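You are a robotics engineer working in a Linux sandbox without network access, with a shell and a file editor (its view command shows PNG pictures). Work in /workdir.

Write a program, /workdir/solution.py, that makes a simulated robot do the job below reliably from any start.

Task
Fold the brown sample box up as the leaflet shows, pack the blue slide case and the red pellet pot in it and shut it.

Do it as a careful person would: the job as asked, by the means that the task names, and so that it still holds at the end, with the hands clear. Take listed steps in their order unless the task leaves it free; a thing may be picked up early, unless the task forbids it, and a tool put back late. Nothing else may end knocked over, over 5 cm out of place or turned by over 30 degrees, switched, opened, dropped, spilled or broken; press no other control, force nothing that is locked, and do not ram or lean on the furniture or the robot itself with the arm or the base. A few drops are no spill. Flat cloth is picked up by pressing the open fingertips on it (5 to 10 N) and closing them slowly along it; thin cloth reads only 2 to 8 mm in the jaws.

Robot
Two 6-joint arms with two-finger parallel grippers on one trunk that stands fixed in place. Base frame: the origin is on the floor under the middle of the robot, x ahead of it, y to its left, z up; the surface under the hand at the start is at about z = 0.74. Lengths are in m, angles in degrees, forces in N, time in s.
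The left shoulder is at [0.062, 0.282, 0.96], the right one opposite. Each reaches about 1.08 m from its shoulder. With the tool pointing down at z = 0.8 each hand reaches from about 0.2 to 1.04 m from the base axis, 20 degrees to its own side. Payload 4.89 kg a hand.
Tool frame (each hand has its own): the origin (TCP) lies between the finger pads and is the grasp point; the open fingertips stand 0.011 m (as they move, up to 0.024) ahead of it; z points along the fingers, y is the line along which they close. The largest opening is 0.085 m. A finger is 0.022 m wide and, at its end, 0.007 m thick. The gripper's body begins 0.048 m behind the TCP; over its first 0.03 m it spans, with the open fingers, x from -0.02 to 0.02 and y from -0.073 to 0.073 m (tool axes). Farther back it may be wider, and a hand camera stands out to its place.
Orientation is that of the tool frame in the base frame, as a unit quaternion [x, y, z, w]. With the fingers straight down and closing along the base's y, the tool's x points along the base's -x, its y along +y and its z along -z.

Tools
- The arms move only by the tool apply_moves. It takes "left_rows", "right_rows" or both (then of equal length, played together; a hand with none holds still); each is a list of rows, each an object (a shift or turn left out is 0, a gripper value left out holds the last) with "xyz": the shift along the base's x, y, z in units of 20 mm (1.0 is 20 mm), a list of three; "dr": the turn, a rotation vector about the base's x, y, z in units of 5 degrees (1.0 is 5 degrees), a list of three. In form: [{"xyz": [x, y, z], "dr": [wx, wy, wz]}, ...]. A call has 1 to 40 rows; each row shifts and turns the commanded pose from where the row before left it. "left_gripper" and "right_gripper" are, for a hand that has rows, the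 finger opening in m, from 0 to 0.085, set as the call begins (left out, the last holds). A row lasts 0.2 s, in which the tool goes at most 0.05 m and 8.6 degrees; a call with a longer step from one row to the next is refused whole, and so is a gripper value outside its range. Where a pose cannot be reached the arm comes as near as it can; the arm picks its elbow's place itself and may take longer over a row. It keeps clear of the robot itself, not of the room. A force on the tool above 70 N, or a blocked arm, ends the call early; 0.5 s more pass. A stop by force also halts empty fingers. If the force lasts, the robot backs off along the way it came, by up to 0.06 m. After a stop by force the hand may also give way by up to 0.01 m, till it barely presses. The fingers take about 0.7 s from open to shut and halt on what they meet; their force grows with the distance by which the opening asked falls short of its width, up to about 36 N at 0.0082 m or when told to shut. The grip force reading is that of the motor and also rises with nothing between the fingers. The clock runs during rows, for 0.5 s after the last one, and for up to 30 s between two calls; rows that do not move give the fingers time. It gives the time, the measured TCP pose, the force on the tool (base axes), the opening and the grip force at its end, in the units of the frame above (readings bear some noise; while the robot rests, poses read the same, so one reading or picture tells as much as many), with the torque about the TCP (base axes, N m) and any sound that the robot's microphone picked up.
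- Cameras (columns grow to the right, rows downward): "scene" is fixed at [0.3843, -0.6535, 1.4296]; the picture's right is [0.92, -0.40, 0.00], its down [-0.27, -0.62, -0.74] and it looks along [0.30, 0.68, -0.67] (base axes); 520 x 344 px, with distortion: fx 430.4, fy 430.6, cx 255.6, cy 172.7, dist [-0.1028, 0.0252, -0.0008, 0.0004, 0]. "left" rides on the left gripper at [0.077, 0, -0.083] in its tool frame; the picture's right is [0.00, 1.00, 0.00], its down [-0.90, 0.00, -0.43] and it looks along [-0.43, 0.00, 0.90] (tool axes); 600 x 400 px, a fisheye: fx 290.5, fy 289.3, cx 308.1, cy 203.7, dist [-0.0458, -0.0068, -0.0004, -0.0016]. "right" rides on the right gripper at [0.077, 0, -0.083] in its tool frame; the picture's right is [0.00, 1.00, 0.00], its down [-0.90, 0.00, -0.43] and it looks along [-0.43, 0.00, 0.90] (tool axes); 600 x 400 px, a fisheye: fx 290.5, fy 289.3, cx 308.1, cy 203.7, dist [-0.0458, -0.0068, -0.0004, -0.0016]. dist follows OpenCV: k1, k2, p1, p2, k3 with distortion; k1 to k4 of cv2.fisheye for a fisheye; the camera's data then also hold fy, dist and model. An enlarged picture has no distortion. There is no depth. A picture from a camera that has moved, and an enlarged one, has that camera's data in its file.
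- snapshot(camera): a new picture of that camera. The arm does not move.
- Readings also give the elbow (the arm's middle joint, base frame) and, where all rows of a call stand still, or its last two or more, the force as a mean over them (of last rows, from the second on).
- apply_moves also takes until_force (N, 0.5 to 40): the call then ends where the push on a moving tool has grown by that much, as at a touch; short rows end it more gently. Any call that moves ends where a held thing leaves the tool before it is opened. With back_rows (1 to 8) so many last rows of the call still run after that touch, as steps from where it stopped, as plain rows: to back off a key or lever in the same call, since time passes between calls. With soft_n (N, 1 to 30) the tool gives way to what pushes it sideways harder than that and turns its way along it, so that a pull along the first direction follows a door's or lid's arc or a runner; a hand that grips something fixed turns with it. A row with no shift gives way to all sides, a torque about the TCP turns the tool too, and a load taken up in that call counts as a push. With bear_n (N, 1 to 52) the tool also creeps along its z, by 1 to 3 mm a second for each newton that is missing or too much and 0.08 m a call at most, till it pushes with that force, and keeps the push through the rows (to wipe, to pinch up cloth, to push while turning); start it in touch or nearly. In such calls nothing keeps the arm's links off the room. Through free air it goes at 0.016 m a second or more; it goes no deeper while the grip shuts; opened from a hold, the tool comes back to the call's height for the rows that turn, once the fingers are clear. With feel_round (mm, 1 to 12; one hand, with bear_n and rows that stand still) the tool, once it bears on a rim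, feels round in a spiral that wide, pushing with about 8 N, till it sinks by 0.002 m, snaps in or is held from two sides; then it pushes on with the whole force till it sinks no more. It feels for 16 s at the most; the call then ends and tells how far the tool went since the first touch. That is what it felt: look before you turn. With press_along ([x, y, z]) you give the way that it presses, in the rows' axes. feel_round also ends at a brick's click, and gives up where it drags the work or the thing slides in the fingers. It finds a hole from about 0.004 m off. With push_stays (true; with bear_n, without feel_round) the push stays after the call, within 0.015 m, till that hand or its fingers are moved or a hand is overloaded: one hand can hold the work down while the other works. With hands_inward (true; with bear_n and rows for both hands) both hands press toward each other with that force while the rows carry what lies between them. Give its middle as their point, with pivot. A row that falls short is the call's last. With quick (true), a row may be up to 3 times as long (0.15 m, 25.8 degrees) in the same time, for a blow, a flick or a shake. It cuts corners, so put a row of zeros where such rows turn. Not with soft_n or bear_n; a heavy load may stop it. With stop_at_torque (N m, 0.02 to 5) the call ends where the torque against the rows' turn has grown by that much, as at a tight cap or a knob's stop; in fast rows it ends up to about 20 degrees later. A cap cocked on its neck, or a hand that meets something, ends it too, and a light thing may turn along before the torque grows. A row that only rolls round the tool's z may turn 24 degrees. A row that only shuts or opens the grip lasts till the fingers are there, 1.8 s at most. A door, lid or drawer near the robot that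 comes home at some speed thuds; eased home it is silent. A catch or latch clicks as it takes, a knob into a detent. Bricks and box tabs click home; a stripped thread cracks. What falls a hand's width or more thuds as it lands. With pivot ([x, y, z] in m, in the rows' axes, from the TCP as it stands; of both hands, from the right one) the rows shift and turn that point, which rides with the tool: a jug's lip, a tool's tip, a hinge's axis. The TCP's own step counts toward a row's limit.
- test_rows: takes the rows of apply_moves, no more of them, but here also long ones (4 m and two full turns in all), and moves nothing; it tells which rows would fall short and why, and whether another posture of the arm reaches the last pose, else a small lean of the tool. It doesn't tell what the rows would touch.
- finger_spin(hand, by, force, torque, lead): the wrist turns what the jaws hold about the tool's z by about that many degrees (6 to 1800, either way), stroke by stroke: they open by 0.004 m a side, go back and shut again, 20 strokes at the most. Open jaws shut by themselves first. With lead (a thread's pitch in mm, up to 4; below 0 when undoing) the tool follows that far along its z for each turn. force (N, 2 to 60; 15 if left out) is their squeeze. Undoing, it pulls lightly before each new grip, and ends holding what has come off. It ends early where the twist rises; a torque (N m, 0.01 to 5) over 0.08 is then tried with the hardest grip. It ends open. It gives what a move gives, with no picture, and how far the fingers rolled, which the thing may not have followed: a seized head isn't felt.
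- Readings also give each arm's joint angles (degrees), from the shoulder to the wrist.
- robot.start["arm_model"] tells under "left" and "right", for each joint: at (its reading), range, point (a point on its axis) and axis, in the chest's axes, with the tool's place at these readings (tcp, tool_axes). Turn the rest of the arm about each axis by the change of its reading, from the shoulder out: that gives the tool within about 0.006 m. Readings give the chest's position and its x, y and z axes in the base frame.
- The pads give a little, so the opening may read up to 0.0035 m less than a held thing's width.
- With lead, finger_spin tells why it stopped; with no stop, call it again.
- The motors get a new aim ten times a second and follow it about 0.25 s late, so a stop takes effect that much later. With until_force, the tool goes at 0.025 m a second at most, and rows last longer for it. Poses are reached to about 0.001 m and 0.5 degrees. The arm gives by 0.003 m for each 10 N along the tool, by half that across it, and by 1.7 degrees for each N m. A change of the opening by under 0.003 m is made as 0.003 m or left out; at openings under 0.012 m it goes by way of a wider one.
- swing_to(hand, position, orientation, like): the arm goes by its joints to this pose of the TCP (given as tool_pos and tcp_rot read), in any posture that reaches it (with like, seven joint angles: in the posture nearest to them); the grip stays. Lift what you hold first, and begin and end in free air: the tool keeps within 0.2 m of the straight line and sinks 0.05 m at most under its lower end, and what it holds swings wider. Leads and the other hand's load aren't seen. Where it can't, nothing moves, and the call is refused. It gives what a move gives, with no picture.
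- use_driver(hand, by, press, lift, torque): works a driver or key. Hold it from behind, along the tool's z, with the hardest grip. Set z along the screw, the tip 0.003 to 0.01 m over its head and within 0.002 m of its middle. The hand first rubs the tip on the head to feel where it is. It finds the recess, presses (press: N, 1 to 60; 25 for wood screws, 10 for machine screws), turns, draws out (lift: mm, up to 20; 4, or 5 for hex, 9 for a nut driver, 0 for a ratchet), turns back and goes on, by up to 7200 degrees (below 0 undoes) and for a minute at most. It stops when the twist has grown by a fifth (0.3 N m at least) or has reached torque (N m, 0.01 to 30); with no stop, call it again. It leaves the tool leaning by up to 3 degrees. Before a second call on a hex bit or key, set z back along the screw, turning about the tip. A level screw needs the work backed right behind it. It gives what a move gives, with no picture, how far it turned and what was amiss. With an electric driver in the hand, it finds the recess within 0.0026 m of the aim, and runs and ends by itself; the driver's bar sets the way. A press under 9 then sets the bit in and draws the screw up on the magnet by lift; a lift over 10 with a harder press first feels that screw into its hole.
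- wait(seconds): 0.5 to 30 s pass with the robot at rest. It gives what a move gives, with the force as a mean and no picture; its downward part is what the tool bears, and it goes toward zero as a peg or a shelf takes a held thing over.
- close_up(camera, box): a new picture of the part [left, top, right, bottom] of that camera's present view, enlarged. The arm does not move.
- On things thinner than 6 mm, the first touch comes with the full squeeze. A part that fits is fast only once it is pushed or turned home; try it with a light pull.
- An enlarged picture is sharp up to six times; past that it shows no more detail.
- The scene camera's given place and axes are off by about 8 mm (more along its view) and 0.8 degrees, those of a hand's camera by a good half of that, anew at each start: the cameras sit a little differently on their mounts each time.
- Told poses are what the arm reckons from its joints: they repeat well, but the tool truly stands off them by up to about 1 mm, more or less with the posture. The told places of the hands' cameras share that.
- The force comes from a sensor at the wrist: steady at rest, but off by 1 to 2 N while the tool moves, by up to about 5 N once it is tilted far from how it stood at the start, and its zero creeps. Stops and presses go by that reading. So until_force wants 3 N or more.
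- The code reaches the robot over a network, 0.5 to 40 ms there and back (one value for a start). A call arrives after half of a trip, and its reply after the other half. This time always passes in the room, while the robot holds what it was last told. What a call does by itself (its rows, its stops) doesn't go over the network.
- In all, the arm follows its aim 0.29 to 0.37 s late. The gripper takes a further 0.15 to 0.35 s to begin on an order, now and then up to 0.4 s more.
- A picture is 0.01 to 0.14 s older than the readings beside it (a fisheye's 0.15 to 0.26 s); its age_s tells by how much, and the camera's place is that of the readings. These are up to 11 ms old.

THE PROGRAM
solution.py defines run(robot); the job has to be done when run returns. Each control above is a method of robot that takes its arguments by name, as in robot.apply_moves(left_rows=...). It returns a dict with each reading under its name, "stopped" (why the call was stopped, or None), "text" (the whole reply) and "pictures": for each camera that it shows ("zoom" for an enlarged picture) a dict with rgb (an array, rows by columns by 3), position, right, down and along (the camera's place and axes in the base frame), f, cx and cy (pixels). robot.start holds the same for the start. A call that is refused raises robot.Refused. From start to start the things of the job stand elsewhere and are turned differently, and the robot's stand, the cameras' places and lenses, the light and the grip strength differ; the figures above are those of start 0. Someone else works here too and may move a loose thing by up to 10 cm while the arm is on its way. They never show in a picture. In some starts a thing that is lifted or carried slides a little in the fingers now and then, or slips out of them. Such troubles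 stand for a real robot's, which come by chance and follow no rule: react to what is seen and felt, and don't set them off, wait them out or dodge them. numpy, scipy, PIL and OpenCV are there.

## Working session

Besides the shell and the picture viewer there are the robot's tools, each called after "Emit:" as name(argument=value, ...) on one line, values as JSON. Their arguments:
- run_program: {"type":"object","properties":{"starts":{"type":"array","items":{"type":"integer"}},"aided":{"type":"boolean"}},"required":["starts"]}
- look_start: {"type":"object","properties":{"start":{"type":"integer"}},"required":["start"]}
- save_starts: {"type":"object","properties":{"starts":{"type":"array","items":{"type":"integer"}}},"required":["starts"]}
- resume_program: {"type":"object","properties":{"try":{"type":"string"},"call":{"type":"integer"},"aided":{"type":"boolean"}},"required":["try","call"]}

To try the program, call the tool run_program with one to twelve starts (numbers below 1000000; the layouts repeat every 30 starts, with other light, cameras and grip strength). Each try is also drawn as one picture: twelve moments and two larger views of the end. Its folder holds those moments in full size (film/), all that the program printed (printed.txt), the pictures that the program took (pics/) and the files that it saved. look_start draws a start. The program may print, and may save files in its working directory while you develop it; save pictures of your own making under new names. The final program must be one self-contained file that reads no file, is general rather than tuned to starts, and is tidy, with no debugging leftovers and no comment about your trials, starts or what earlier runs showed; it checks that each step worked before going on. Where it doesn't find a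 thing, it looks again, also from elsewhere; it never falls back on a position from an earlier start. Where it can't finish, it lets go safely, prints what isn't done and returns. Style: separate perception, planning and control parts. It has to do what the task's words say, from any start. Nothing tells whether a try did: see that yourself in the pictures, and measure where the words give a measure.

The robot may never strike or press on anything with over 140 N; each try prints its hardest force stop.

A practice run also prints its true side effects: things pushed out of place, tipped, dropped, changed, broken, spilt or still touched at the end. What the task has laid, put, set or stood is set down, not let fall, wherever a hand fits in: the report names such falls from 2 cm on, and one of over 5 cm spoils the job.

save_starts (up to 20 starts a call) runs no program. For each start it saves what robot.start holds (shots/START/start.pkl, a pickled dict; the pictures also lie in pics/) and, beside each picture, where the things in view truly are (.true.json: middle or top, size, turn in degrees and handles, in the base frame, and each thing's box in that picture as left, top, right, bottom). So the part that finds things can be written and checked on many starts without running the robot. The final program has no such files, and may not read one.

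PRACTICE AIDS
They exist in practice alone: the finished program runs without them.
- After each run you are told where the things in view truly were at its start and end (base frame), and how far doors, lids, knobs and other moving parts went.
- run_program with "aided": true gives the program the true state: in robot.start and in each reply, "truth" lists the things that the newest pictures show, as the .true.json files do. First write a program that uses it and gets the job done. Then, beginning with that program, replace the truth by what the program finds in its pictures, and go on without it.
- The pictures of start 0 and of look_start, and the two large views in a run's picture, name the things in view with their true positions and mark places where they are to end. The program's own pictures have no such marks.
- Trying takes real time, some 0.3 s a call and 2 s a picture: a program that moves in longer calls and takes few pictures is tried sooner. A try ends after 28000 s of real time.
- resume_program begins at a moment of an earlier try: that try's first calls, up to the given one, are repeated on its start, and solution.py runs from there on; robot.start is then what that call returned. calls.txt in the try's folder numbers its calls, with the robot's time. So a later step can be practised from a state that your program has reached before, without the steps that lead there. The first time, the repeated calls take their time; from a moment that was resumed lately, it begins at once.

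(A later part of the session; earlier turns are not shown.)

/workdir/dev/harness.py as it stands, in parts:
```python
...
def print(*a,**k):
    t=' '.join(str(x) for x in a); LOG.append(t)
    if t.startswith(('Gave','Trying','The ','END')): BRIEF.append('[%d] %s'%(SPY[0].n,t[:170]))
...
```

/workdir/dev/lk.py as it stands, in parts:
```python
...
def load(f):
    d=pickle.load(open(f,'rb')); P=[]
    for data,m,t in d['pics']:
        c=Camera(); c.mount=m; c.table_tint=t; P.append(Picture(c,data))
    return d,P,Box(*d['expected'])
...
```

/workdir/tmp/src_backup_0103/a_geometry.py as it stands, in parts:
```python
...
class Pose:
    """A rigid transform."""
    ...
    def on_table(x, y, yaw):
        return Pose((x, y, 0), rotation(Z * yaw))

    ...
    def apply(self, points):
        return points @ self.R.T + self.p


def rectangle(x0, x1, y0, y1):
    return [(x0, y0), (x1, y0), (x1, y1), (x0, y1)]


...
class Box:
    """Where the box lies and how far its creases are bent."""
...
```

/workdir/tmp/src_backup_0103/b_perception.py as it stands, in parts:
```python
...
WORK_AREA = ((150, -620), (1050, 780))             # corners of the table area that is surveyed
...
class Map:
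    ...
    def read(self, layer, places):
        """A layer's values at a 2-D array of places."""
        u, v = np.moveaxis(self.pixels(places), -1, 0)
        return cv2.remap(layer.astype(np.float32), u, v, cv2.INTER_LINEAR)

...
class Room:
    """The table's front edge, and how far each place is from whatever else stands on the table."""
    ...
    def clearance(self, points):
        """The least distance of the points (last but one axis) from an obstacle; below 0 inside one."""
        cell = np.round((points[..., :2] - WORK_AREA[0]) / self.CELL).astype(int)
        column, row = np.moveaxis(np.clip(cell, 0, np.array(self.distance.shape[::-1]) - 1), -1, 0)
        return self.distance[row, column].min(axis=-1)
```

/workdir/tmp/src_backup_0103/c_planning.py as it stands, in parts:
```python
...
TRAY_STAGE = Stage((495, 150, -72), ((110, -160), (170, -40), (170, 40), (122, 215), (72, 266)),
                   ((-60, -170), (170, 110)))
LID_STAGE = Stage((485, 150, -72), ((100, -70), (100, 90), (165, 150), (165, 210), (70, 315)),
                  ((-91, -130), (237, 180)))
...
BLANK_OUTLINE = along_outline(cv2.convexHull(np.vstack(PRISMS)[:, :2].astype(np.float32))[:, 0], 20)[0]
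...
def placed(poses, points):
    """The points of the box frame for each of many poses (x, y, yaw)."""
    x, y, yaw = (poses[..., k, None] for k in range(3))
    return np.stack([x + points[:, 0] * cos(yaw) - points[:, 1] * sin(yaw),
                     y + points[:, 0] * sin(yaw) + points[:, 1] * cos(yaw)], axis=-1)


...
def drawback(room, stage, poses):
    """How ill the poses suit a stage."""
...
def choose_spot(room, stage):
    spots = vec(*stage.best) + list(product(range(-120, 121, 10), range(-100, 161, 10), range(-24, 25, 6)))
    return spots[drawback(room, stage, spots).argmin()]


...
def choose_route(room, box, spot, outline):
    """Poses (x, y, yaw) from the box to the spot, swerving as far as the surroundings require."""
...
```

Emit:
run_program(starts=[0,8,9,19,12,43], aided=true)

```text
start 0: the program ran to its end; ended at 612 s after 310 calls; force stops 0; side effects: none; picture: runs/064_start0/film.png
truly, at the start (base frame, m): brown sample box middle [0.517, 0.131, 0.741], turned -108.0 degrees; blue slide case middle [0.563, -0.196, 0.753], turned 62.0 degrees; brown sample box inside top [0.519, 0.13, 0.743], turned -108.0 degrees; red pellet pot middle [0.627, -0.236, 0.753], turned 48.0 degrees; brown sample box left back ear middle [0.635, 0.21, 0.741], turned to 0.0 degrees (shut 90.0, open 0.0); brown sample box left lid wing middle [0.713, 0.174, 0.741], turned to 0.0 degrees (shut 90.0, open 0.0); brown sample box left side middle [0.552, 0.237, 0.741], turned to 0.0 degrees (shut 90.0, open 0.0); brown sample box lid middle [0.678, 0.078, 0.741], turned to -0.0 degrees (shut 90.0, open 0.0); brown sample box back wall middle [0.6, 0.104, 0.741], turned to -0.0 degrees (shut 90.0, open 0.0); brown sample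 box left front ear middle [0.468, 0.265, 0.741], turned to -0.0 degrees (shut 90.0, open 0.0); brown sample box lid flap middle [0.752, 0.054, 0.741], turned to 0.0 degrees (shut 90.0, open 0.0); grey sample tray middle [0.597, -0.217, 0.744], turned 58.0 degrees; brown sample box front wall middle [0.434, 0.158, 0.741], turned to -0.0 degrees (shut 90.0, open 0.0); brown sample box right lid wing middle [0.649, -0.02, 0.741], turned to 0.0 degrees (shut 90.0, open 0.0); brown sample box wall top middle [0.412, 0.166, 0.741], turned to -0.0 degrees (shut 90.0, open 0.0); brown sample box right back ear middle [0.564, -0.002, 0.741], turned to 0.0 degrees (shut 90.0, open 0.0)
truly, at the end (base frame, m): brown sample box inside top [0.521, 0.098, 0.743], turned 0.0 degrees; brown sample box wall top middle [0.521, 0.033, 0.783], turned to 90.0 degrees (shut 90.0, open 0.0); brown sample box front wall middle [0.521, 0.03, 0.762], turned to 89.3 degrees (shut 90.0, open 0.0); brown sample box inner wall middle [0.521, 0.037, 0.762], turned to 89.0 degrees (shut 90.0, open 0.0); brown sample box lid flap middle [0.521, 0.041, 0.762], turned to 86.3 degrees (shut 90.0, open 0.0); brown sample box back wall middle [0.52, 0.164, 0.762], turned to 88.3 degrees (shut 90.0, open 0.0); brown sample box lid middle [0.521, 0.103, 0.78], turned to 93.5 degrees (shut 90.0, open 0.0); brown sample box left lid wing middle [0.433, 0.1, 0.765], turned to 88.9 degrees (shut 90.0, open 0.0); brown sample box right side middle [0.612, 0.097, 0.762], turned to 89.3 degrees (shut 90.0, open 0.0); brown sample box left side middle [0.429, 0.096, 0.762], turned to 89.3 degrees (shut 90.0, open 0.0); grey sample tray middle [0.597, -0.217, 0.744], turned 58.0 degrees
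truly, parts that move: brown sample box left back ear turns from 90 (shut) to 0 (open) degrees: 0 at the start, -0.8 to 158.5 on the way, 89.4 at the end; brown sample box left lid wing turns from 90 (shut) to 0 (open) degrees: 0 at the start, 0 to 172 on the way, 88.9 at the end; brown sample box left side turns from 90 (shut) to 0 (open) degrees: 0 at the start, 0 to 134.6 on the way, 89.3 at the end; brown sample box lid turns from 90 (shut) to 0 (open) degrees: -0 at the start, -0.2 to 93.5 on the way, 93.5 at the end; brown sample box back wall turns from 90 (shut) to 0 (open) degrees: -0 at the start, -0.2 to 90.6 on the way, 88.3 at the end; brown sample box left front ear turns from 90 (shut) to 0 (open) degrees: -0 at the start, -0.8 to 154.8 on the way, 89.5 at the end; brown sample box lid flap turns from 90 (shut) to 0 (open) degrees: 0 at the start, 0 to 122.2 on the way, 86.3 at the end; brown sample box front wall turns from 90 (shut) to 0 (open) degrees: -0 at the start, -0 to 91.1 on the way, 89.3 at the end
[307] The box is folded, packed and shut.
[310] END FW 89 BW 88 LID 94 FLAP 86 LW 89 RW 89 IW 89 WT 90 LBE 89 RBE 90 LFE 90 RFE 90

start 8: the program ran to its end; ended at 644 s after 316 calls; force stops 0; side effects: none; picture: runs/064_start8/film.png
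truly, at the start (base frame, m): brown sample box middle [0.522, 0.12, 0.741], turned -1.0 degrees; blue slide case middle [0.51, -0.177, 0.753], turned -105.0 degrees; brown sample box inside top [0.522, 0.122, 0.743], turned -1.0 degrees; red pellet pot middle [0.439, -0.152, 0.753], turned -119.0 degrees; brown sample box right lid wing middle [0.626, 0.29, 0.741], turned to 0.0 degrees (shut 90.0, open 0.0); brown sample box right back ear middle [0.635, 0.205, 0.741], turned to 0.0 degrees (shut 90.0, open 0.0); brown sample box lid middle [0.524, 0.289, 0.741], turned to 0.0 degrees (shut 90.0, open 0.0); yellow lens cloth middle [0.63, -0.432, 0.762], its own corners [[0.596, -0.352, 0.741], [0.586, -0.424, 0.758], [0.646, -0.565, 0.741], [0.599, -0.449, 0.768]], 18% lying open; brown sample box right side middle [0.634, 0.119, 0.741], turned to 0.0 degrees (shut 90.0, open 0.0); brown sample box back wall middle [0.523, 0.207, 0.741], turned to -0.0 degrees (shut 90.0, open 0.0); brown sample box lid flap middle [0.525, 0.367, 0.741], turned to 0.0 degrees (shut 90.0, open 0.0); brown sample box right front ear middle [0.633, 0.03, 0.741], turned to -0.0 degrees (shut 90.0, open 0.0); brown sample box left lid wing middle [0.422, 0.293, 0.741], turned to 0.0 degrees (shut 90.0, open 0.0); grey sample tray middle [0.472, -0.163, 0.744], turned -109.0 degrees; brown sample box left back ear middle [0.411, 0.208, 0.741], turned to 0.0 degrees (shut 90.0, open 0.0); sample box leaflet middle [0.893, 0.03, 0.873], turned -72.0 degrees
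truly, at the end (base frame, m): brown sample box inside top [0.52, 0.102, 0.743], turned 0.0 degrees; brown sample box wall top middle [0.52, 0.036, 0.783], turned to 90.3 degrees (shut 90.0, open 0.0); brown sample box front wall middle [0.52, 0.033, 0.762], turned to 89.3 degrees (shut 90.0, open 0.0); brown sample box back wall middle [0.52, 0.167, 0.762], turned to 88.5 degrees (shut 90.0, open 0.0); brown sample box inner wall middle [0.52, 0.04, 0.762], turned to 88.7 degrees (shut 90.0, open 0.0); brown sample box lid flap middle [0.52, 0.044, 0.762], turned to 86.5 degrees (shut 90.0, open 0.0); brown sample box lid middle [0.52, 0.106, 0.781], turned to 93.3 degrees (shut 90.0, open 0.0); brown sample box right side middle [0.612, 0.1, 0.762], turned to 89.2 degrees (shut 90.0, open 0.0); brown sample box left side middle [0.429, 0.1, 0.762], turned to 89.8 degrees (shut 90.0, open 0.0); grey sample tray middle [0.472, -0.163, 0.744], turned -109.0 degrees; sample box leaflet middle [0.894, 0.029, 0.873], turned -71.0 degrees
truly, parts that move: brown sample box right lid wing turns from 90 (shut) to 0 (open) degrees: 0 at the start, 0 to 172 on the way, 89.1 at the end; brown sample box right back ear turns from 90 (shut) to 0 (open) degrees: 0 at the start, 0 to 159.8 on the way, 89.4 at the end; brown sample box lid turns from 90 (shut) to 0 (open) degrees: 0 at the start, 0 to 93.3 on the way, 93.3 at the end; brown sample box right side turns from 90 (shut) to 0 (open) degrees: 0 at the start, 0 to 133.8 on the way, 89.2 at the end; brown sample box back wall turns from 90 (shut) to 0 (open) degrees: -0 at the start, -0.2 to 90.6 on the way, 88.5 at the end; brown sample box lid flap turns from 90 (shut) to 0 (open) degrees: 0 at the start, 0 to 127.7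 on the way, 86.5 at the end; brown sample box right front ear turns from 90 (shut) to 0 (open) degrees: -0 at the start, -0 to 161.4 on the way, 89.5 at the end; brown sample box left lid wing turns from 90 (shut) to 0 (open) degrees: 0 at the start, 0 to 172 on the way, 89 at the end
[313] The box is folded, packed and shut.
[316] END FW 89 BW 88 LID 93 FLAP 86 LW 89 RW 89 IW 89 WT 90 LBE 89 RBE 89 LFE 90 RFE 90

start 9: the program ran to its end; ended at 623 s after 309 calls; force stops 0; side effects: none; picture: runs/064_start9/film.png
truly, at the start (base frame, m): brown sample box middle [0.458, 0.222, 0.741], turned -122.0 degrees; blue slide case middle [0.45, -0.053, 0.753], turned 82.0 degrees; brown sample box inside top [0.46, 0.221, 0.743], turned -122.0 degrees; red pellet pot middle [0.523, -0.068, 0.753], turned 68.0 degrees; brown sample box left side middle [0.517, 0.317, 0.741], turned to 0.0 degrees (shut 90.0, open 0.0); grey sample tray middle [0.489, -0.061, 0.744], turned 78.0 degrees; brown sample box left back ear middle [0.59, 0.271, 0.741], turned to 0.0 degrees (shut 90.0, open 0.0); brown sample box left front ear middle [0.441, 0.364, 0.741], turned to -0.0 degrees (shut 90.0, open 0.0); brown sample box right lid wing middle [0.551, 0.044, 0.741], turned to 0.0 degrees (shut 90.0, open 0.0); brown sample box left lid wing middle [0.658, 0.218, 0.741], turned to 0.0 degrees (shut 90.0, open 0.0); brown sample box back wall middle [0.532, 0.176, 0.741], turned to -0.0 degrees (shut 90.0, open 0.0); brown sample box front wall middle [0.384, 0.267, 0.741], turned to -0.0 degrees (shut 90.0, open 0.0); brown sample box lid flap middle [0.668, 0.092, 0.741], turned to 0.0 degrees (shut 90.0, open 0.0); brown sample box wall top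 middle [0.363, 0.28, 0.741], turned to -0.0 degrees (shut 90.0, open 0.0); brown sample box right back ear middle [0.473, 0.081, 0.741], turned to 0.0 degrees (shut 90.0, open 0.0); brown sample box inner wall middle [0.344, 0.292, 0.741], turned to -0.0 degrees (shut 90.0, open 0.0)
truly, at the end (base frame, m): brown sample box inside top [0.519, 0.142, 0.743], turned 0.0 degrees; brown sample box wall top middle [0.519, 0.077, 0.782], turned to 90.9 degrees (shut 90.0, open 0.0); brown sample box back wall middle [0.519, 0.207, 0.762], turned to 89.4 degrees (shut 90.0, open 0.0); brown sample box front wall middle [0.519, 0.074, 0.762], turned to 89.3 degrees (shut 90.0, open 0.0); brown sample box inner wall middle [0.519, 0.081, 0.762], turned to 88.1 degrees (shut 90.0, open 0.0); brown sample box lid flap middle [0.519, 0.084, 0.762], turned to 87.4 degrees (shut 90.0, open 0.0); brown sample box lid middle [0.519, 0.146, 0.78], turned to 92.6 degrees (shut 90.0, open 0.0); grey sample tray middle [0.489, -0.061, 0.744], turned 78.0 degrees; brown sample box left side middle [0.428, 0.14, 0.762], turned to 89.5 degrees (shut 90.0, open 0.0); brown sample box right side middle [0.611, 0.141, 0.762], turned to 89.2 degrees (shut 90.0, open 0.0)
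truly, parts that move: brown sample box left side turns from 90 (shut) to 0 (open) degrees: 0 at the start, 0 to 133.4 on the way, 89.5 at the end; brown sample box left back ear turns from 90 (shut) to 0 (open) degrees: 0 at the start, 0 to 162.4 on the way, 89.5 at the end; brown sample box left front ear turns from 90 (shut) to 0 (open) degrees: -0 at the start, -0 to 161.1 on the way, 89.5 at the end; brown sample box right lid wing turns from 90 (shut) to 0 (open) degrees: 0 at the start, 0 to 172 on the way, 89.1 at the end; brown sample box left lid wing turns from 90 (shut) to 0 (open) degrees: 0 at the start, 0 to 172 on the way, 89.3 at the end; brown sample box back wall turns from 90 (shut) to 0 (open) degrees: -0 at the start, -0.3 to 90.6 on the way, 89.4 at the end; brown sample box front wall turns from 90 (shut) to 0 (open) degrees: -0 at the start, -0 to 91.6 on the way, 89.3 at the end; brown sample box lid flap turns from 90 (shut) to 0 (open) degrees: 0 at the start, 0 to 125.4 on the way, 87.4 at the end
[306] The box is folded, packed and shut.
[309] END FW 89 BW 89 LID 93 FLAP 87 LW 89 IW 88 WT 91 LBE 90 RBE 90 LFE 90 RFE 90

start 19: the program ran to its end; ended at 617 s after 304 calls; force stops 0; side effects: none; picture: runs/064_start19/film.png
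truly, at the start (base frame, m): brown sample box middle [0.552, 0.18, 0.741], turned -82.0 degrees; blue slide case middle [0.49, -0.125, 0.753], turned -23.0 degrees; brown sample box inside top [0.554, 0.181, 0.743], turned -82.0 degrees; red pellet pot middle [0.456, -0.192, 0.753], turned -37.0 degrees; grey sample tray middle [0.472, -0.16, 0.744], turned -27.0 degrees; brown sample box left back ear middle [0.623, 0.303, 0.741], turned to 0.0 degrees (shut 90.0, open 0.0); brown sample box left lid wing middle [0.709, 0.304, 0.741], turned to 0.0 degrees (shut 90.0, open 0.0); brown sample box left side middle [0.538, 0.292, 0.741], turned to 0.0 degrees (shut 90.0, open 0.0); brown sample box back wall middle [0.639, 0.192, 0.741], turned to -0.0 degrees (shut 90.0, open 0.0); brown sample box lid middle [0.72, 0.203, 0.741], turned to 0.0 degrees (shut 90.0, open 0.0); brown sample box right front ear middle [0.479, 0.058, 0.741], turned to -0.0 degrees (shut 90.0, open 0.0); brown sample box lid flap middle [0.797, 0.213, 0.741], turned to 0.0 degrees (shut 90.0, open 0.0); brown sample box left front ear middle [0.45, 0.28, 0.741], turned to -0.0 degrees (shut 90.0, open 0.0); brown sample box right side middle [0.567, 0.069, 0.741], turned to 0.0 degrees (shut 90.0, open 0.0); brown sample box right back ear middle [0.653, 0.081, 0.741], turned to 0.0 degrees (shut 90.0, open 0.0); brown sample box front wall middle [0.466, 0.169, 0.741], turned to -0.0 degrees (shut 90.0, open 0.0)
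truly, at the end (base frame, m): brown sample box inside top [0.52, 0.099, 0.743], turned 0.0 degrees; brown sample box wall top middle [0.52, 0.033, 0.783], turned to 89.7 degrees (shut 90.0, open 0.0); brown sample box front wall middle [0.52, 0.03, 0.762], turned to 89.3 degrees (shut 90.0, open 0.0); brown sample box back wall middle [0.52, 0.164, 0.762], turned to 87.7 degrees (shut 90.0, open 0.0); brown sample box inner wall middle [0.52, 0.037, 0.762], turned to 89.3 degrees (shut 90.0, open 0.0); brown sample box lid flap middle [0.52, 0.042, 0.761], turned to 84.9 degrees (shut 90.0, open 0.0); brown sample box lid middle [0.52, 0.104, 0.78], turned to 94.7 degrees (shut 90.0, open 0.0); brown sample box left lid wing middle [0.433, 0.101, 0.765], turned to 89.7 degrees (shut 90.0, open 0.0); brown sample box right side middle [0.612, 0.097, 0.762], turned to 89.4 degrees (shut 90.0, open 0.0); brown sample box left side middle [0.429, 0.097, 0.762], turned to 89.8 degrees (shut 90.0, open 0.0); grey sample tray middle [0.472, -0.16, 0.744], turned -27.0 degrees
truly, parts that move: brown sample box left back ear turns from 90 (shut) to 0 (open) degrees: 0 at the start, -0.1 to 156 on the way, 89.3 at the end; brown sample box left lid wing turns from 90 (shut) to 0 (open) degrees: 0 at the start, 0 to 172 on the way, 89.7 at the end; brown sample box left side turns from 90 (shut) to 0 (open) degrees: 0 at the start, 0 to 134.2 on the way, 89.8 at the end; brown sample box back wall turns from 90 (shut) to 0 (open) degrees: -0 at the start, -0.1 to 90.6 on the way, 87.7 at the end; brown sample box lid turns from 90 (shut) to 0 (open) degrees: 0 at the start, 0 to 94.7 on the way, 94.7 at the end; brown sample box right front ear turns from 90 (shut) to 0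 (open) degrees: -0 at the start, -0 to 161.4 on the way, 89.5 at the end; brown sample box lid flap turns from 90 (shut) to 0 (open) degrees: 0 at the start, 0 to 119.8 on the way, 84.9 at the end; brown sample box left front ear turns from 90 (shut) to 0 (open) degrees: -0 at the start, -0.2 to 154.6 on the way, 89.5 at the end
[301] The box is folded, packed and shut.
[304] END FW 89 BW 88 LID 95 FLAP 85 LW 90 RW 90 IW 89 WT 90 LBE 89 RBE 89 LFE 90 RFE 90

start 12: the program ran to its end; ended at 685 s after 330 calls; force stops 0; side effects: none; picture: runs/064_start12/film.png
truly, at the start (base frame, m): brown sample box middle [0.442, 0.245, 0.741], turned 18.0 degrees; blue slide case middle [0.551, -0.086, 0.753], turned 176.0 degrees; brown sample box inside top [0.441, 0.246, 0.743], turned 18.0 degrees; red pellet pot middle [0.562, -0.012, 0.753], turned 162.0 degrees; brown sample box right side middle [0.548, 0.28, 0.741], turned to 0.0 degrees (shut 90.0, open 0.0); brown sample box right back ear middle [0.521, 0.362, 0.741], turned to 0.0 degrees (shut 90.0, open 0.0); grey sample tray middle [0.556, -0.047, 0.744], turned 172.0 degrees; brown sample box right front ear middle [0.576, 0.196, 0.741], turned to -0.0 degrees (shut 90.0, open 0.0); brown sample box right lid wing middle [0.484, 0.44, 0.741], turned to 0.0 degrees (shut 90.0, open 0.0); brown sample box back wall middle [0.414, 0.327, 0.741], turned to -0.0 degrees (shut 90.0, open 0.0); brown sample box front wall middle [0.469, 0.162, 0.741], turned to -0.0 degrees (shut 90.0, open 0.0); brown sample box lid middle [0.388, 0.405, 0.741], turned to 0.0 degrees (shut 90.0, open 0.0); brown sample box inner wall middle [0.484, 0.117, 0.741], turned to 0.0 degrees (shut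 90.0, open 0.0); brown sample box wall top middle [0.477, 0.139, 0.741], turned to -0.0 degrees (shut 90.0, open 0.0); brown sample box lid flap middle [0.364, 0.479, 0.741], turned to 0.0 degrees (shut 90.0, open 0.0); sample box leaflet middle [0.872, 0.104, 0.873], turned -72.0 degrees
truly, at the end (base frame, m): brown sample box inside top [0.521, 0.162, 0.743], turned 0.0 degrees; brown sample box wall top middle [0.522, 0.097, 0.783], turned to 90.3 degrees (shut 90.0, open 0.0); brown sample box front wall middle [0.522, 0.093, 0.762], turned to 89.3 degrees (shut 90.0, open 0.0); brown sample box back wall middle [0.521, 0.227, 0.762], turned to 88.6 degrees (shut 90.0, open 0.0); brown sample box inner wall middle [0.522, 0.1, 0.762], turned to 88.7 degrees (shut 90.0, open 0.0); brown sample box lid flap middle [0.522, 0.104, 0.763], turned to 86.7 degrees (shut 90.0, open 0.0); brown sample box lid middle [0.521, 0.166, 0.781], turned to 93.2 degrees (shut 90.0, open 0.0); brown sample box left lid wing middle [0.434, 0.164, 0.765], turned to 89.7 degrees (shut 90.0, open 0.0); grey sample tray middle [0.556, -0.047, 0.744], turned 172.0 degrees; brown sample box left side middle [0.43, 0.16, 0.762], turned to 89.7 degrees (shut 90.0, open 0.0); brown sample box right side middle [0.613, 0.161, 0.762], turned to 89.2 degrees (shut 90.0, open 0.0); sample box leaflet middle [0.872, 0.104, 0.873], turned -72.0 degrees
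truly, parts that move: brown sample box right side turns from 90 (shut) to 0 (open) degrees: 0 at the start, 0 to 133.1 on the way, 89.2 at the end; brown sample box right back ear turns from 90 (shut) to 0 (open) degrees: 0 at the start, 0 to 160.1 on the way, 89.4 at the end; brown sample box right front ear turns from 90 (shut) to 0 (open) degrees: -0 at the start, -0 to 159.3 on the way, 89.5 at the end; brown sample box right lid wing turns from 90 (shut) to 0 (open) degrees: 0 at the start, 0 to 172 on the way, 89.2 at the end; brown sample box back wall turns from 90 (shut) to 0 (open) degrees: -0 at the start, -0.1 to 90.6 on the way, 88.6 at the end; brown sample box front wall turns from 90 (shut) to 0 (open) degrees: -0 at the start, -0 to 91.5 on the way, 89.3 at the end; brown sample box lid turns from 90 (shut) to 0 (open) degrees: 0 at the start, 0 to 93.2 on the way, 93.2 at the end; brown sample box inner wall turns from 90 (shut) to 0 (open) degrees: 0 at the start, 0 to 108.9 on the way, 88.7 at the end
[327] The box is folded, packed and shut.
[330] END FW 89 BW 89 LID 93 FLAP 87 LW 90 RW 89 IW 89 WT 90 LBE 89 RBE 89 LFE 90 RFE 90

start 43: the program ran to its end; ended at 651 s after 329 calls; force stops 0; side effects: none; picture: runs/064_start43/film.png
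truly, at the start (base frame, m): brown sample box middle [0.471, 0.1, 0.741], turned -80.0 degrees; blue slide case middle [0.527, -0.121, 0.753], turned 56.0 degrees; brown sample box inside top [0.473, 0.101, 0.743], turned -80.0 degrees; red pellet pot middle [0.586, -0.168, 0.753], turned 42.0 degrees; grey sample tray middle [0.559, -0.146, 0.744], turned 52.0 degrees; brown sample box left lid wing middle [0.622, 0.232, 0.741], turned to 0.0 degrees (shut 90.0, open 0.0); brown sample box lid flap middle [0.714, 0.145, 0.741], turned to 0.0 degrees (shut 90.0, open 0.0); yellow lens cloth middle [0.63, -0.432, 0.762], its own corners [[0.596, -0.352, 0.741], [0.586, -0.424, 0.758], [0.646, -0.565, 0.741], [0.599, -0.449, 0.768]], 18% lying open; brown sample box lid middle [0.638, 0.131, 0.741], turned to -0.0 degrees (shut 90.0, open 0.0); brown sample box left back ear middle [0.536, 0.226, 0.741], turned to 0.0 degrees (shut 90.0, open 0.0); brown sample box right back ear middle [0.577, 0.006, 0.741], turned to 0.0 degrees (shut 90.0, open 0.0); brown sample box back wall middle [0.557, 0.116, 0.741], turned to -0.0 degrees (shut 90.0, open 0.0); brown sample box right side middle [0.492, -0.01, 0.741], turned to 0.0 degrees (shut 90.0, open 0.0); brown sample box right lid wing middle [0.659, 0.031, 0.741], turned to 0.0 degrees (shut 90.0, open 0.0); brown sample box left side middle [0.451, 0.211, 0.741], turned to 0.0 degrees (shut 90.0, open 0.0); sample box leaflet middle [0.906, -0.036, 0.873], turned -75.0 degrees
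truly, at the end (base frame, m): brown sample box inside top [0.521, 0.098, 0.743], turned 0.0 degrees; brown sample box wall top middle [0.52, 0.032, 0.783], turned to 89.6 degrees (shut 90.0, open 0.0); brown sample box front wall middle [0.52, 0.029, 0.762], turned to 89.3 degrees (shut 90.0, open 0.0); brown sample box back wall middle [0.521, 0.163, 0.762], turned to 88.2 degrees (shut 90.0, open 0.0); brown sample box inner wall middle [0.52, 0.036, 0.762], turned to 89.4 degrees (shut 90.0, open 0.0); brown sample box lid flap middle [0.52, 0.04, 0.763], turned to 86.5 degrees (shut 90.0, open 0.0); brown sample box lid middle [0.521, 0.102, 0.781], turned to 93.3 degrees (shut 90.0, open 0.0); brown sample box left lid wing middle [0.434, 0.1, 0.766], turned to 89.1 degrees (shut 90.0, open 0.0); brown sample box right side middle [0.613, 0.095, 0.762], turned to 89.2 degrees (shut 90.0, open 0.0); brown sample box left side middle [0.429, 0.096, 0.762], turned to 89.8 degrees (shut 90.0, open 0.0); grey sample tray middle [0.559, -0.146, 0.744], turned 52.0 degrees; sample box leaflet middle [0.906, -0.036, 0.873], turned -75.0 degrees
truly, parts that move: brown sample box left lid wing turns from 90 (shut) to 0 (open) degrees: 0 at the start, 0 to 172 on the way, 89.1 at the end; brown sample box lid flap turns from 90 (shut) to 0 (open) degrees: 0 at the start, 0 to 123.6 on the way, 86.5 at the end; brown sample box lid turns from 90 (shut) to 0 (open) degrees: -0 at the start, -0 to 93.3 on the way, 93.3 at the end; brown sample box left back ear turns from 90 (shut) to 0 (open) degrees: 0 at the start, -0.2 to 158 on the way, 89.4 at the end; brown sample box right back ear turns from 90 (shut) to 0 (open) degrees: 0 at the start, -0.6 to 160.5 on the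 way, 89.4 at the end; brown sample box back wall turns from 90 (shut) to 0 (open) degrees: -0 at the start, -0.3 to 90.6 on the way, 88.2 at the end; brown sample box right side turns from 90 (shut) to 0 (open) degrees: 0 at the start, 0 to 134.4 on the way, 89.2 at the end; brown sample box right lid wing turns from 90 (shut) to 0 (open) degrees: 0 at the start, 0 to 172 on the way, 89.3 at the end
[28] Trying again: the panel's edge slipped off the pad
[326] The box is folded, packed and shut.
[329] END FW 89 BW 88 LID 93 FLAP 86 LW 89 RW 89 IW 89 WT 90 LBE 89 RBE 89 LFE 90 RFE 90
```

```bash
cd /workdir; ls runs/064_start8; grep -n "case\|pot" runs/064_start19/log.txt | cut -c1-160; grep -n "look\|edge\|==" runs/064_start8/log.txt | cut -c1-200
```

```text
calls.txt
film
film.png
log.txt
look_017.pkl
look_025.pkl
look_045.pkl
look_064.pkl
look_081.pkl
look_099.pkl
look_142.pkl
look_155.pkl
look_174.pkl
look_195.pkl
look_216.pkl
look_238.pkl
look_251.pkl
look_272.pkl
look_287.pkl
look_294.pkl
look_313.pkl
pics
printed.txt
solution.py
state_0.pkl
state_1.pkl
state_2.pkl
state_3.pkl
state_4.pkl
state_5.pkl
state_6.pkl
state_7.pkl
state_8.pkl
state_9.pkl
3:  edge 330.0 mounts [-0.3  0.4  0.5 -0.2  0.  -0.5] [-4.  -0.2 -2.1 -0.6  0.5 -0. ] spots [495. 150. -72.] [485. 150. -72.] [520. 100.   0.]
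217:== 8 pack the slide case and the pellet pot (call 239, 692 s real)
218:  [242] red pellet pot [ 459.4 -192.2   90. ] true [ 456. -192.   13.] -37.0 0
220:  [244] red pellet pot [ 457.6 -192.8   90. ] true [ 456. -192.   13.] -37.0 0
221:  [247] blue slide case [ 493.  -125.   157.5] true [ 490. -125.   13.] -23.0 0
223:  [249] blue slide case [ 491.6 -125.6  157.4] true [ 490. -125.   13.] -23.0 0
235:  [262] red pellet pot [ 457.7 -192.5   90. ] true [ 456. -192.   13.] -37.0 0
237:  [264] blue slide case [558.6 102.   90.8] true [557. 103.  12.] -90.0 0
249:  [277] red pellet pot [491.5  98.8 180. ] true [490. 100.  12.] -36.0 0
251:  [279] blue slide case [558.8 101.8  90. ] true [557. 103.  12.] -90.0 0
1:== 0 find the blank (call 0, 0 s real)
3:  edge 280.0 mounts [ 0.9 -3.6  3.2 -0.   0.6 -0. ] [ 4.   1.5  2.9 -0.1  0.2  0.2] spots [465. 130. -72.] [435. 160. -60.] [520. 100.   0.]
4:== 1 slide the blank to where both hands reach it (call 9, 15 s real)
10:[17] look [488.5 118.1 -40.4] err [ 0.1 -0.3  0.2] tilt 0 |  | true 
16:[25] look [470.  128.7 -69.6] err [ 0.2 -0.3  0.1] tilt 0 |  | true 
17:== 2 fold the sides up (call 25, 88 s real)
35:[45] look [469.8 128.2 -69.5] err [-0.2  0.1  0.2] tilt 0 | LS 67 | true LS 68
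52:[64] look [470.1 128.4 -69.5] err [-0.4  0.   0.2] tilt 0 | RS 66 | true LS 68 RS 67
53:== 3 fold the ears in (call 64, 203 s real)
68:[81] look [470.2 127.8 -69.4] err [ 0.1 -0.3  0.5] tilt 0 | RFE 81 RBE 80 | true LS 68 RS 63 RBE 81 RFE 82
84:[99] look [469.8 127.8 -69.5] err [ 0.1 -0.2  0.1] tilt 0 | LFE 80 LBE 81 | true LS 63 RS 63 LBE 81 RBE 81 LFE 80 RFE 82
85:== 4 fold the front wall up and over (call 99, 316 s real)
127:[142] look [472.4 122.4 -68.4] err [-0.2 -0.4  0.1] tilt 0 |  | true LS 89 RS 89 FW 89 IW 89 WT 90 LBE 81 RBE 81 LFE 90 RFE 90
128:== 5 fold the back wall up (call 142, 453 s real)
139:[155] look [436.  159.2 -59.8] err [ 0.4 -0.2  0.2] tilt 0 |  | true LS 90 RS 89 FW 89 IW 89 WT 90 LBE 81 RBE 81 LFE 90 RFE 90
156:[174] look [436.7 159.7 -59.7] down err [0.2 0.3 0.3] tilt 33 | BW 32 | true LS 90 RS 89 FW 89 BW 33 IW 89 WT 90 LBE 84 RBE 83 LFE 90 RFE 90
157:== 6 fold the lid's wings and flap (call 174, 558 s real)
175:[195] look [437.2 159.1 -59.9] down err [ 0.5 -0.5  0.1] tilt 33 | BW 32 LW 89 | true RS 89 FW 89 BW 33 LW 89 IW 89 WT 90 LBE 84 RBE 83 RFE 90
193:[216] look [437.  159.6 -59.8] down err [-0.  -0.4  0.2] tilt 33 | BW 32 RW 91 | true RS 89 FW 89 BW 33 LW 89 RW 89 IW 89 WT 90 LBE 84 RBE 83 RFE 90
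212:[238] look [436.8 158.9 -59.5] down err [ 0.4 -0.9  0.5] tilt 33 | BW 32 FLAP 62 | true RS 89 FW 89 BW 33 FLAP 64 LW 89 RW 89 IW 89 WT 90 LBE 84 RBE 83 RFE 90
213:== 7 turn the box for packing (call 238, 740 s real)
224:[251] look [520.7 100.5   0.4] err [ 0.5 -0.3  0.4] tilt 0 | BW 32 | true LS 90 RS 89 FW 89 BW 32 FLAP 64 LW 89 RW 89 IW 89 WT 90 LFE 90 RFE 90
225:== 8 pack the slide case and the pellet pot (call 251, 777 s real)
241:[272] look [520.5 100.2   0.3] err [ 0.3 -0.6  0.3] tilt 0 | BW 32 | true LS 90 RS 89 FW 89 BW 32 FLAP 64 LW 89 RW 89 IW 89 WT 90 LFE 90 RFE 90
255:[287] look [520.7 100.3   0.4] err [ 0.5 -0.5  0.4] tilt 0 | BW 32 | true LS 90 RS 89 FW 89 BW 32 FLAP 64 LW 89 RW 89 IW 89 WT 90 LFE 90 RFE 90
260:== 9 shut the lid (call 291, 858 s real)
261:[294] look [520.7 100.    0.4] err [ 0.5 -0.8  0.4] tilt 0 | BW 32 | true LS 90 RS 89 FW 89 BW 32 FLAP 64 LW 89 RW 89 IW 89 WT 90 LFE 90 RFE 90
278:[313] look [520.1  99.4   0.2] err [ 0.1 -0.3  0.2] tilt 0 | BW 87 LID 91 FLAP 87 | true FW 89 BW 88 LID 93 FLAP 86 LW 89 RW 89 IW 89 WT 90 LBE 89 RBE 89 LFE 90 RFE 90
```

View /workdir/runs/064_start8/film.png

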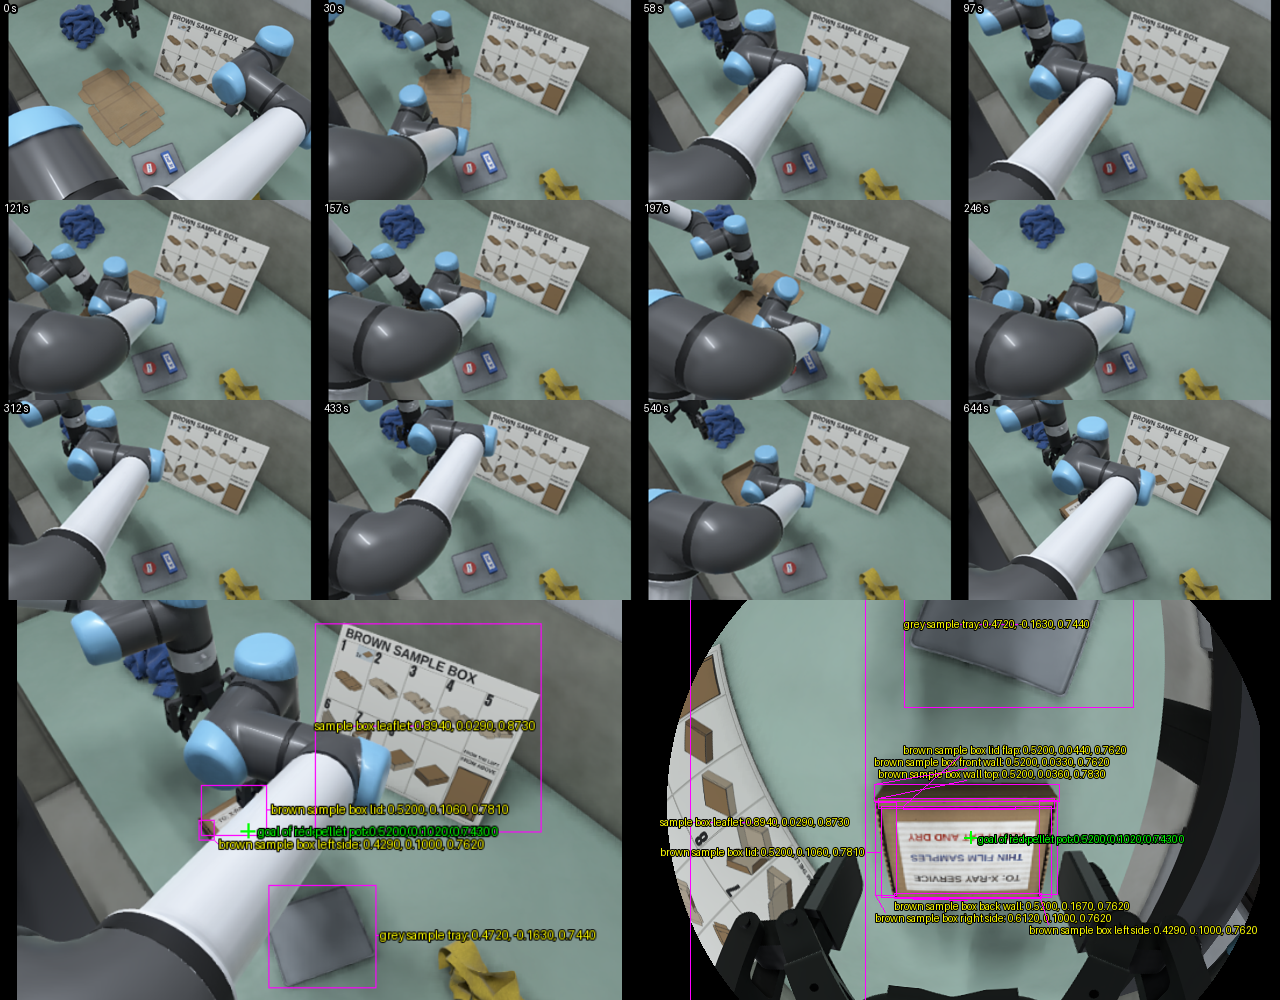

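```bash
cd /workdir; cat > tmp/leaf.py <<'E'
import sys,glob,pickle
for d in sys.argv[1:]:
    out=[]
    for f in sorted(glob.glob(d+'/look_*.pkl')):
        t=pickle.load(open(f,'rb'))['truth']
        for k,v in t.items():
            if 'leaflet' in k: out.append((f[-7:-4],v['centre'],v['yaw']))
    print(d,out)
E
python3 tmp/leaf.py runs/064_start8 runs/064_start19 runs/064_start0; sed -n 5,16p runs/064_start8/log.txt | cut -c1-200;  sed -n 194,212p runs/064_start8/log.txt | cut -c1-200; ls runs/064_start8/pics | head; ls shots | head -40
```

```text
runs/064_start8 []
runs/064_start19 []
runs/064_start0 []
    [10] l [524.2 365.   61.8] e[-0.  -0.2 -0.2] F[-0.2 -0.4  0.9] w0.0 r [519.9  -9.9  62.1] e[-0.6 -0.2  0.1] F[-0.3 -0.1  0.4] w0.0
    [11] l [523.9 365.3   9.1] e[-0.3  0.1  0.1] F[0.1 0.  0.7] w0.0 r [520.6  -9.7   8.9] e[ 0.1 -0.  -0.1] F[-0.4  0.1  0.1] w0.0
    [12] l [523.8 365.4   3. ] e[-0.4  0.1  3.5] F[-2.9 -0.2 10.3] w0.0 r [520.8  -9.8   3.5] e[0.1 0.1 4. ] F[-2.2 -1.   9.5] w0.0
    [13] l [658.5 288.    3.1] e[0.4 1.2 3.6] F[-2.8  3.5  9.1] w0.0 r [385.8  30.3   3.6] e[ 1.8 -0.6  4.1] F[ 3.  -2.3  8.7] w0.0
    [14] l [658.  286.3  40. ] e[-0.1 -0.4  0.5] F[ 0.1 -0.2 -0.3] w0.0 r [384.   31.1  39.5] e[0.2 0.2 0. ] F[ 0.3 -0.2  0. ] w0.0
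[17] look [488.5 118.1 -40.4] err [ 0.1 -0.3  0.2] tilt 0 |  | true 
    [18] l [532.  329.7  61.9] e[-1.1  0.  -0.1] F[-0.4 -0.5  0.4] w0.0 r [516.6 -20.7  61.7] e[-0.1  0.8 -0.3] F[0.4 0.  0.1] w0.0
    [19] l [532.7 330.1   9.1] e[-0.4  0.7  0.1] F[-0.2 -0.4  0.6] w0.0 r [516.9 -21.1   9.6] e[0.1 0.5 0.6] F[-0.1  0.2  0.6] w0.0
    [20] l [533.7 329.5   3.2] e[ 0.6 -0.2  3.7] F[-2.4  0.  10.6] w0.0 r [516.7 -21.3   3.5] e[-0.1 -0.   4. ] F[-1.7 -1.   9.5] w0.0
    [21] l [614.  287.5   2.8] e[0.  0.7 3.3] F[-3.   2.7  9.7] w0.0 r [418.1  -3.8   3.4] e[ 1.9 -0.2  3.9] F[ 2.9 -1.2 10.9] w0.0
    [22] l [613.9 287.1  38.9] e[-0.1  0.4 -0.6] F[-0.4 -0.3  0.1] w0.0 r [415.9  -3.9  39.2] e[-0.2 -0.3 -0.3] F[ 0.1  0.4 -0.2] w0.0
[25] look [470.  128.7 -69.6] err [ 0.2 -0.3  0.1] tilt 0 |  | true 
    [217] l [-15.1 229.3 137.2] e[-0.1  0.  -0.3] F[-0.  -1.   0.3] w85.1 r [ 14.4 117.9  64.5] e[-0.7  0.2  0.3] F[-0.2  1.1  0.4] w0.0
    [218] r [ 15.5 118.1  54.3] e[ 0.6  0.5 -0.1] F[0.  1.  0.1] w0.0
    [219] r [ 14.  127.5   7.6] e[-1.  -0.6 11.7] F[ 0.4 -6.7 23.6] w0.0
    [220] r [ 14.  127.5   7.5] e[-0.9 -0.6 16.4] F[  0.3 -10.1  33.6] w0.0
    [221] r [ 14.1 127.5   7.5] e[-0.9  1.7 16.4] F[-1.8 -5.  32.1] w0.0
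    [222] l [-15.6 229.7   8.6] e[-0.6  0.4  0.1] F[-0.4 -0.6  0.5] w85.1
    [223] l [-14.8 229.4   3. ] e[0.3 0.1 0.5] F[0.8 0.4 3. ] w85.1
    [224] l [-14.2 220.8   3.8] e[0.8 3.7 1.1] F[ 1.5 10.5 -0.2] w85.6
    [225] l [-14.3 220.8   3.6] e[0.8 5.4 0.9] F[ 1.3 13.4  0.1] w85.6
    [226] l [-14.3 220.7   3.6] e[0.8 6.4 0.9] F[ 0.4 16.1  0.1] w85.6
    [227] l [-14.4 220.4   3.8] e[0.6 6.6 1.1] F[-1.2 18.3  0.1] w85.6
    [228] l [-14.8 212.   24.1] e[0.2 4.4 2.7] F[-0.7 11.3  3.2] w85.6
    [229] l [-14.6 231.9  26.9] e[ 0.5  0.3 -0.4] F[ 0.2 -0.1 -0.3] w85.1
    [230] l [-15.4 252.9  14.4] e[-0.2 -0.1  0.4] F[-0.9  0.4 -0.5] w49.9
    [231] l [-14.3 190.9  23.3] e[0.8 0.6 2.1] F[1.1 3.2 3.4] w50.8
    [232] l [-14.6 225.4  28.6] e[0.5 0.  0.7] F[-0.3 -0.4 -0.3] w49.9
    [234] r [ 14.5 117.4  54.3] e[-0.6 -0.3  0. ] F[0.1 0.6 0.5] w0.0
    [235] r [ 35.5 117.1  99.7] e[-0.6 -0.7  0.1] F[-0.1  1.1  0.3] w0.0
[238] look [436.8 158.9 -59.5] down err [ 0.4 -0.9  0.5] tilt 33 | BW 32 FLAP 62 | true RS 89 FW 89 BW 33 FLAP 64 LW 89 RW 89 IW 89 WT 90 LBE 84 RBE 83 RFE 90
000_left.json
000_left.png
000_right.json
000_right.png
000_scene.json
000_scene.png
002_left.json
002_left.png
003_right.json
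003_right.png
0
1
10
11
12
13
14
15
16
17
18
19
2
3
4
5
6
7
8
9
```

```bash
cd /workdir; python3 - <<'E'
import json,glob
for s in range(20):
    for f in glob.glob(f'shots/{s}/**/*.true.json',recursive=True):
        T=json.load(open(f))
        T=T if isinstance(T,list) else T.get('things',T)
        L=[t for t in T if 'leaflet' in t['name']]
        if L: print(s,{k:v for k,v in L[0].items() if k not in('name','box')}); break
    else: print(s,'-')
E
ls runs/064_start8/pics | tr '\n' ' ' | cut -c1-900
```

```text
0 -
1 -
2 -
3 -
4 -
5 -
6 {'centre': [0.871, -0.062, 0.873], 'size': [0.42, 0.193, 0.265], 'yaw': -81.0, 'tilt': 0, 'foot_top_z': [0.74, 1.005]}
7 {'centre': [0.896, -0.027, 0.873], 'size': [0.42, 0.193, 0.265], 'yaw': -81.0, 'tilt': 0, 'foot_top_z': [0.74, 1.005]}
8 {'centre': [0.893, 0.03, 0.873], 'size': [0.42, 0.193, 0.265], 'yaw': -72.0, 'tilt': 0, 'foot_top_z': [0.74, 1.005]}
9 -
10 {'centre': [0.875, -0.065, 0.873], 'size': [0.42, 0.193, 0.265], 'yaw': -82.0, 'tilt': 0, 'foot_top_z': [0.74, 1.005]}
11 -
12 {'centre': [0.872, 0.104, 0.873], 'size': [0.42, 0.193, 0.265], 'yaw': -72.0, 'tilt': 0, 'foot_top_z': [0.74, 1.005]}
13 {'centre': [0.906, -0.036, 0.873], 'size': [0.42, 0.193, 0.265], 'yaw': -75.0, 'tilt': 0, 'foot_top_z': [0.74, 1.005]}
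14 -
15 -
16 -
17 {'centre': [0.902, -0.09, 0.873], 'size': [0.42, 0.193, 0.265], 'yaw': -83.0, 'tilt': 0, 'foot_top_z': [0.74, 1.005]}
18 -
19 -
000_left.json 000_left.png 000_right.json 000_right.png 000_scene.json 000_scene.png 002_left.json 002_left.png 003_right.json 003_right.png 006_left.json 006_left.png 007_right.json 007_right.png 010_left.json 010_left.png 011_right.json 011_right.png 021_left.json 021_left.png 022_right.json 022_right.png 032_left.json 032_left.png 033_right.json 033_right.png 058_left.json 058_left.png 059_right.json 059_right.png 082_left.json 082_left.png 083_right.json 083_right.png 103_left.json 103_left.png 104_right.json 104_right.png 124_left.json 124_left.png 125_right.json 125_right.png 173_left.json 173_left.png 174_right.json 174_right.png 188_left.json 188_left.png 189_right.json 189_right.png 209_left.json 209_left.png 210_right.json 210_right.png 232_left.json 232_left.png 233_right.json 233_right.png 255_left.json 255_left.png 256_right.json 256_right.png 278_left.json 278_left.png 279_
```

```bash
cd /workdir; cat > tmp/room.py <<'E'
import sys,glob,pickle,json
src=''.join(open(f).read() for f in sorted(glob.glob('/workdir/src/*.py'))); exec(src)
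tiles=[]
for d,s in [(a,int(a.split('start')[1])%30) for a in sys.argv[1:]]:
    st=pickle.load(open(d+'/state_1.pkl','rb')); room=Room.__new__(Room); room.__dict__.update(st['room']); box=Box(*st['box'])
    D=room.distance; im=np.dstack([np.clip(128+D*3,0,255)*(D>0)]*3).astype(np.uint8); im=cv2.resize(im,None,fx=2,fy=2,interpolation=cv2.INTER_NEAREST)
    def poly(P,c): cv2.polylines(im,[np.round((P[:,:2]-WORK_AREA[0])/2.5).astype(np.int32)],True,c,1)
    for f in glob.glob(f'shots/{s}/**/*.true.json',recursive=True):
        T=json.load(open(f)); T=T if isinstance(T,list) else T.get('things',T)
        for t in T:
            if 'leaflet' in t['name'] or 'tray' in t['name']:
                a,b=np.array(t['size'][:2])*500; poly(Pose.on_table(t['centre'][0]*1e3,t['centre'][1]*1e3,t['yaw']).apply(np.array([(x,y,0) for x,y in rectangle(-a,a,-b,b)])),(0,0,255))
    spot=choose_spot(room,TRAY_STAGE); route=choose_route(room,box,spot,BLANK_OUTLINE)
    for p in route[::4]: poly(Pose.on_table(*p).apply(BLANK_OUTLINE),(0,160,0))
    poly(Pose.on_table(*spot).apply(TRAY_STAGE.outline),(255,0,0)); sp2=choose_spot(room,LID_STAGE); poly(Pose.on_table(*sp2).apply(LID_STAGE.outline),(255,0,255))
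    print(d,spot,drawback(room,TRAY_STAGE,spot),room.clearance(placed(spot,TRAY_STAGE.outline)),room.clearance(placed(route,BLANK_OUTLINE)).round(),sp2,room.clearance(placed(sp2,LID_STAGE.outline)))
    tiles.append(im[::-1])
cv2.imwrite('tmp/a.png',np.hstack(tiles))
E
python3 tmp/room.py runs/064_start8 runs/064_start12 runs/064_start43
```

```text
runs/064_start8 [455. 150. -72.] 0.4444444444444444 28 [36 40 40 46 43 45 42 39 35 32 28 30 31 35 35 35 30 30 25 25 28] [435. 160. -60.] 25
runs/064_start12 [435. 230. -60.] 2.946122448979592 30 [58 53 48 45 40 35 30 28 25 24 30 28 30 35 38 43 45 52 54 50 41] [405. 150. -66.] 26
runs/064_start43 [485. 170. -72.] 0.10941043083900226 25 [24 26 30 31 30 30 28 26 25 25 20 20 20 24 25 20 21 24 28 30 31] [465. 170. -66.] 25
```

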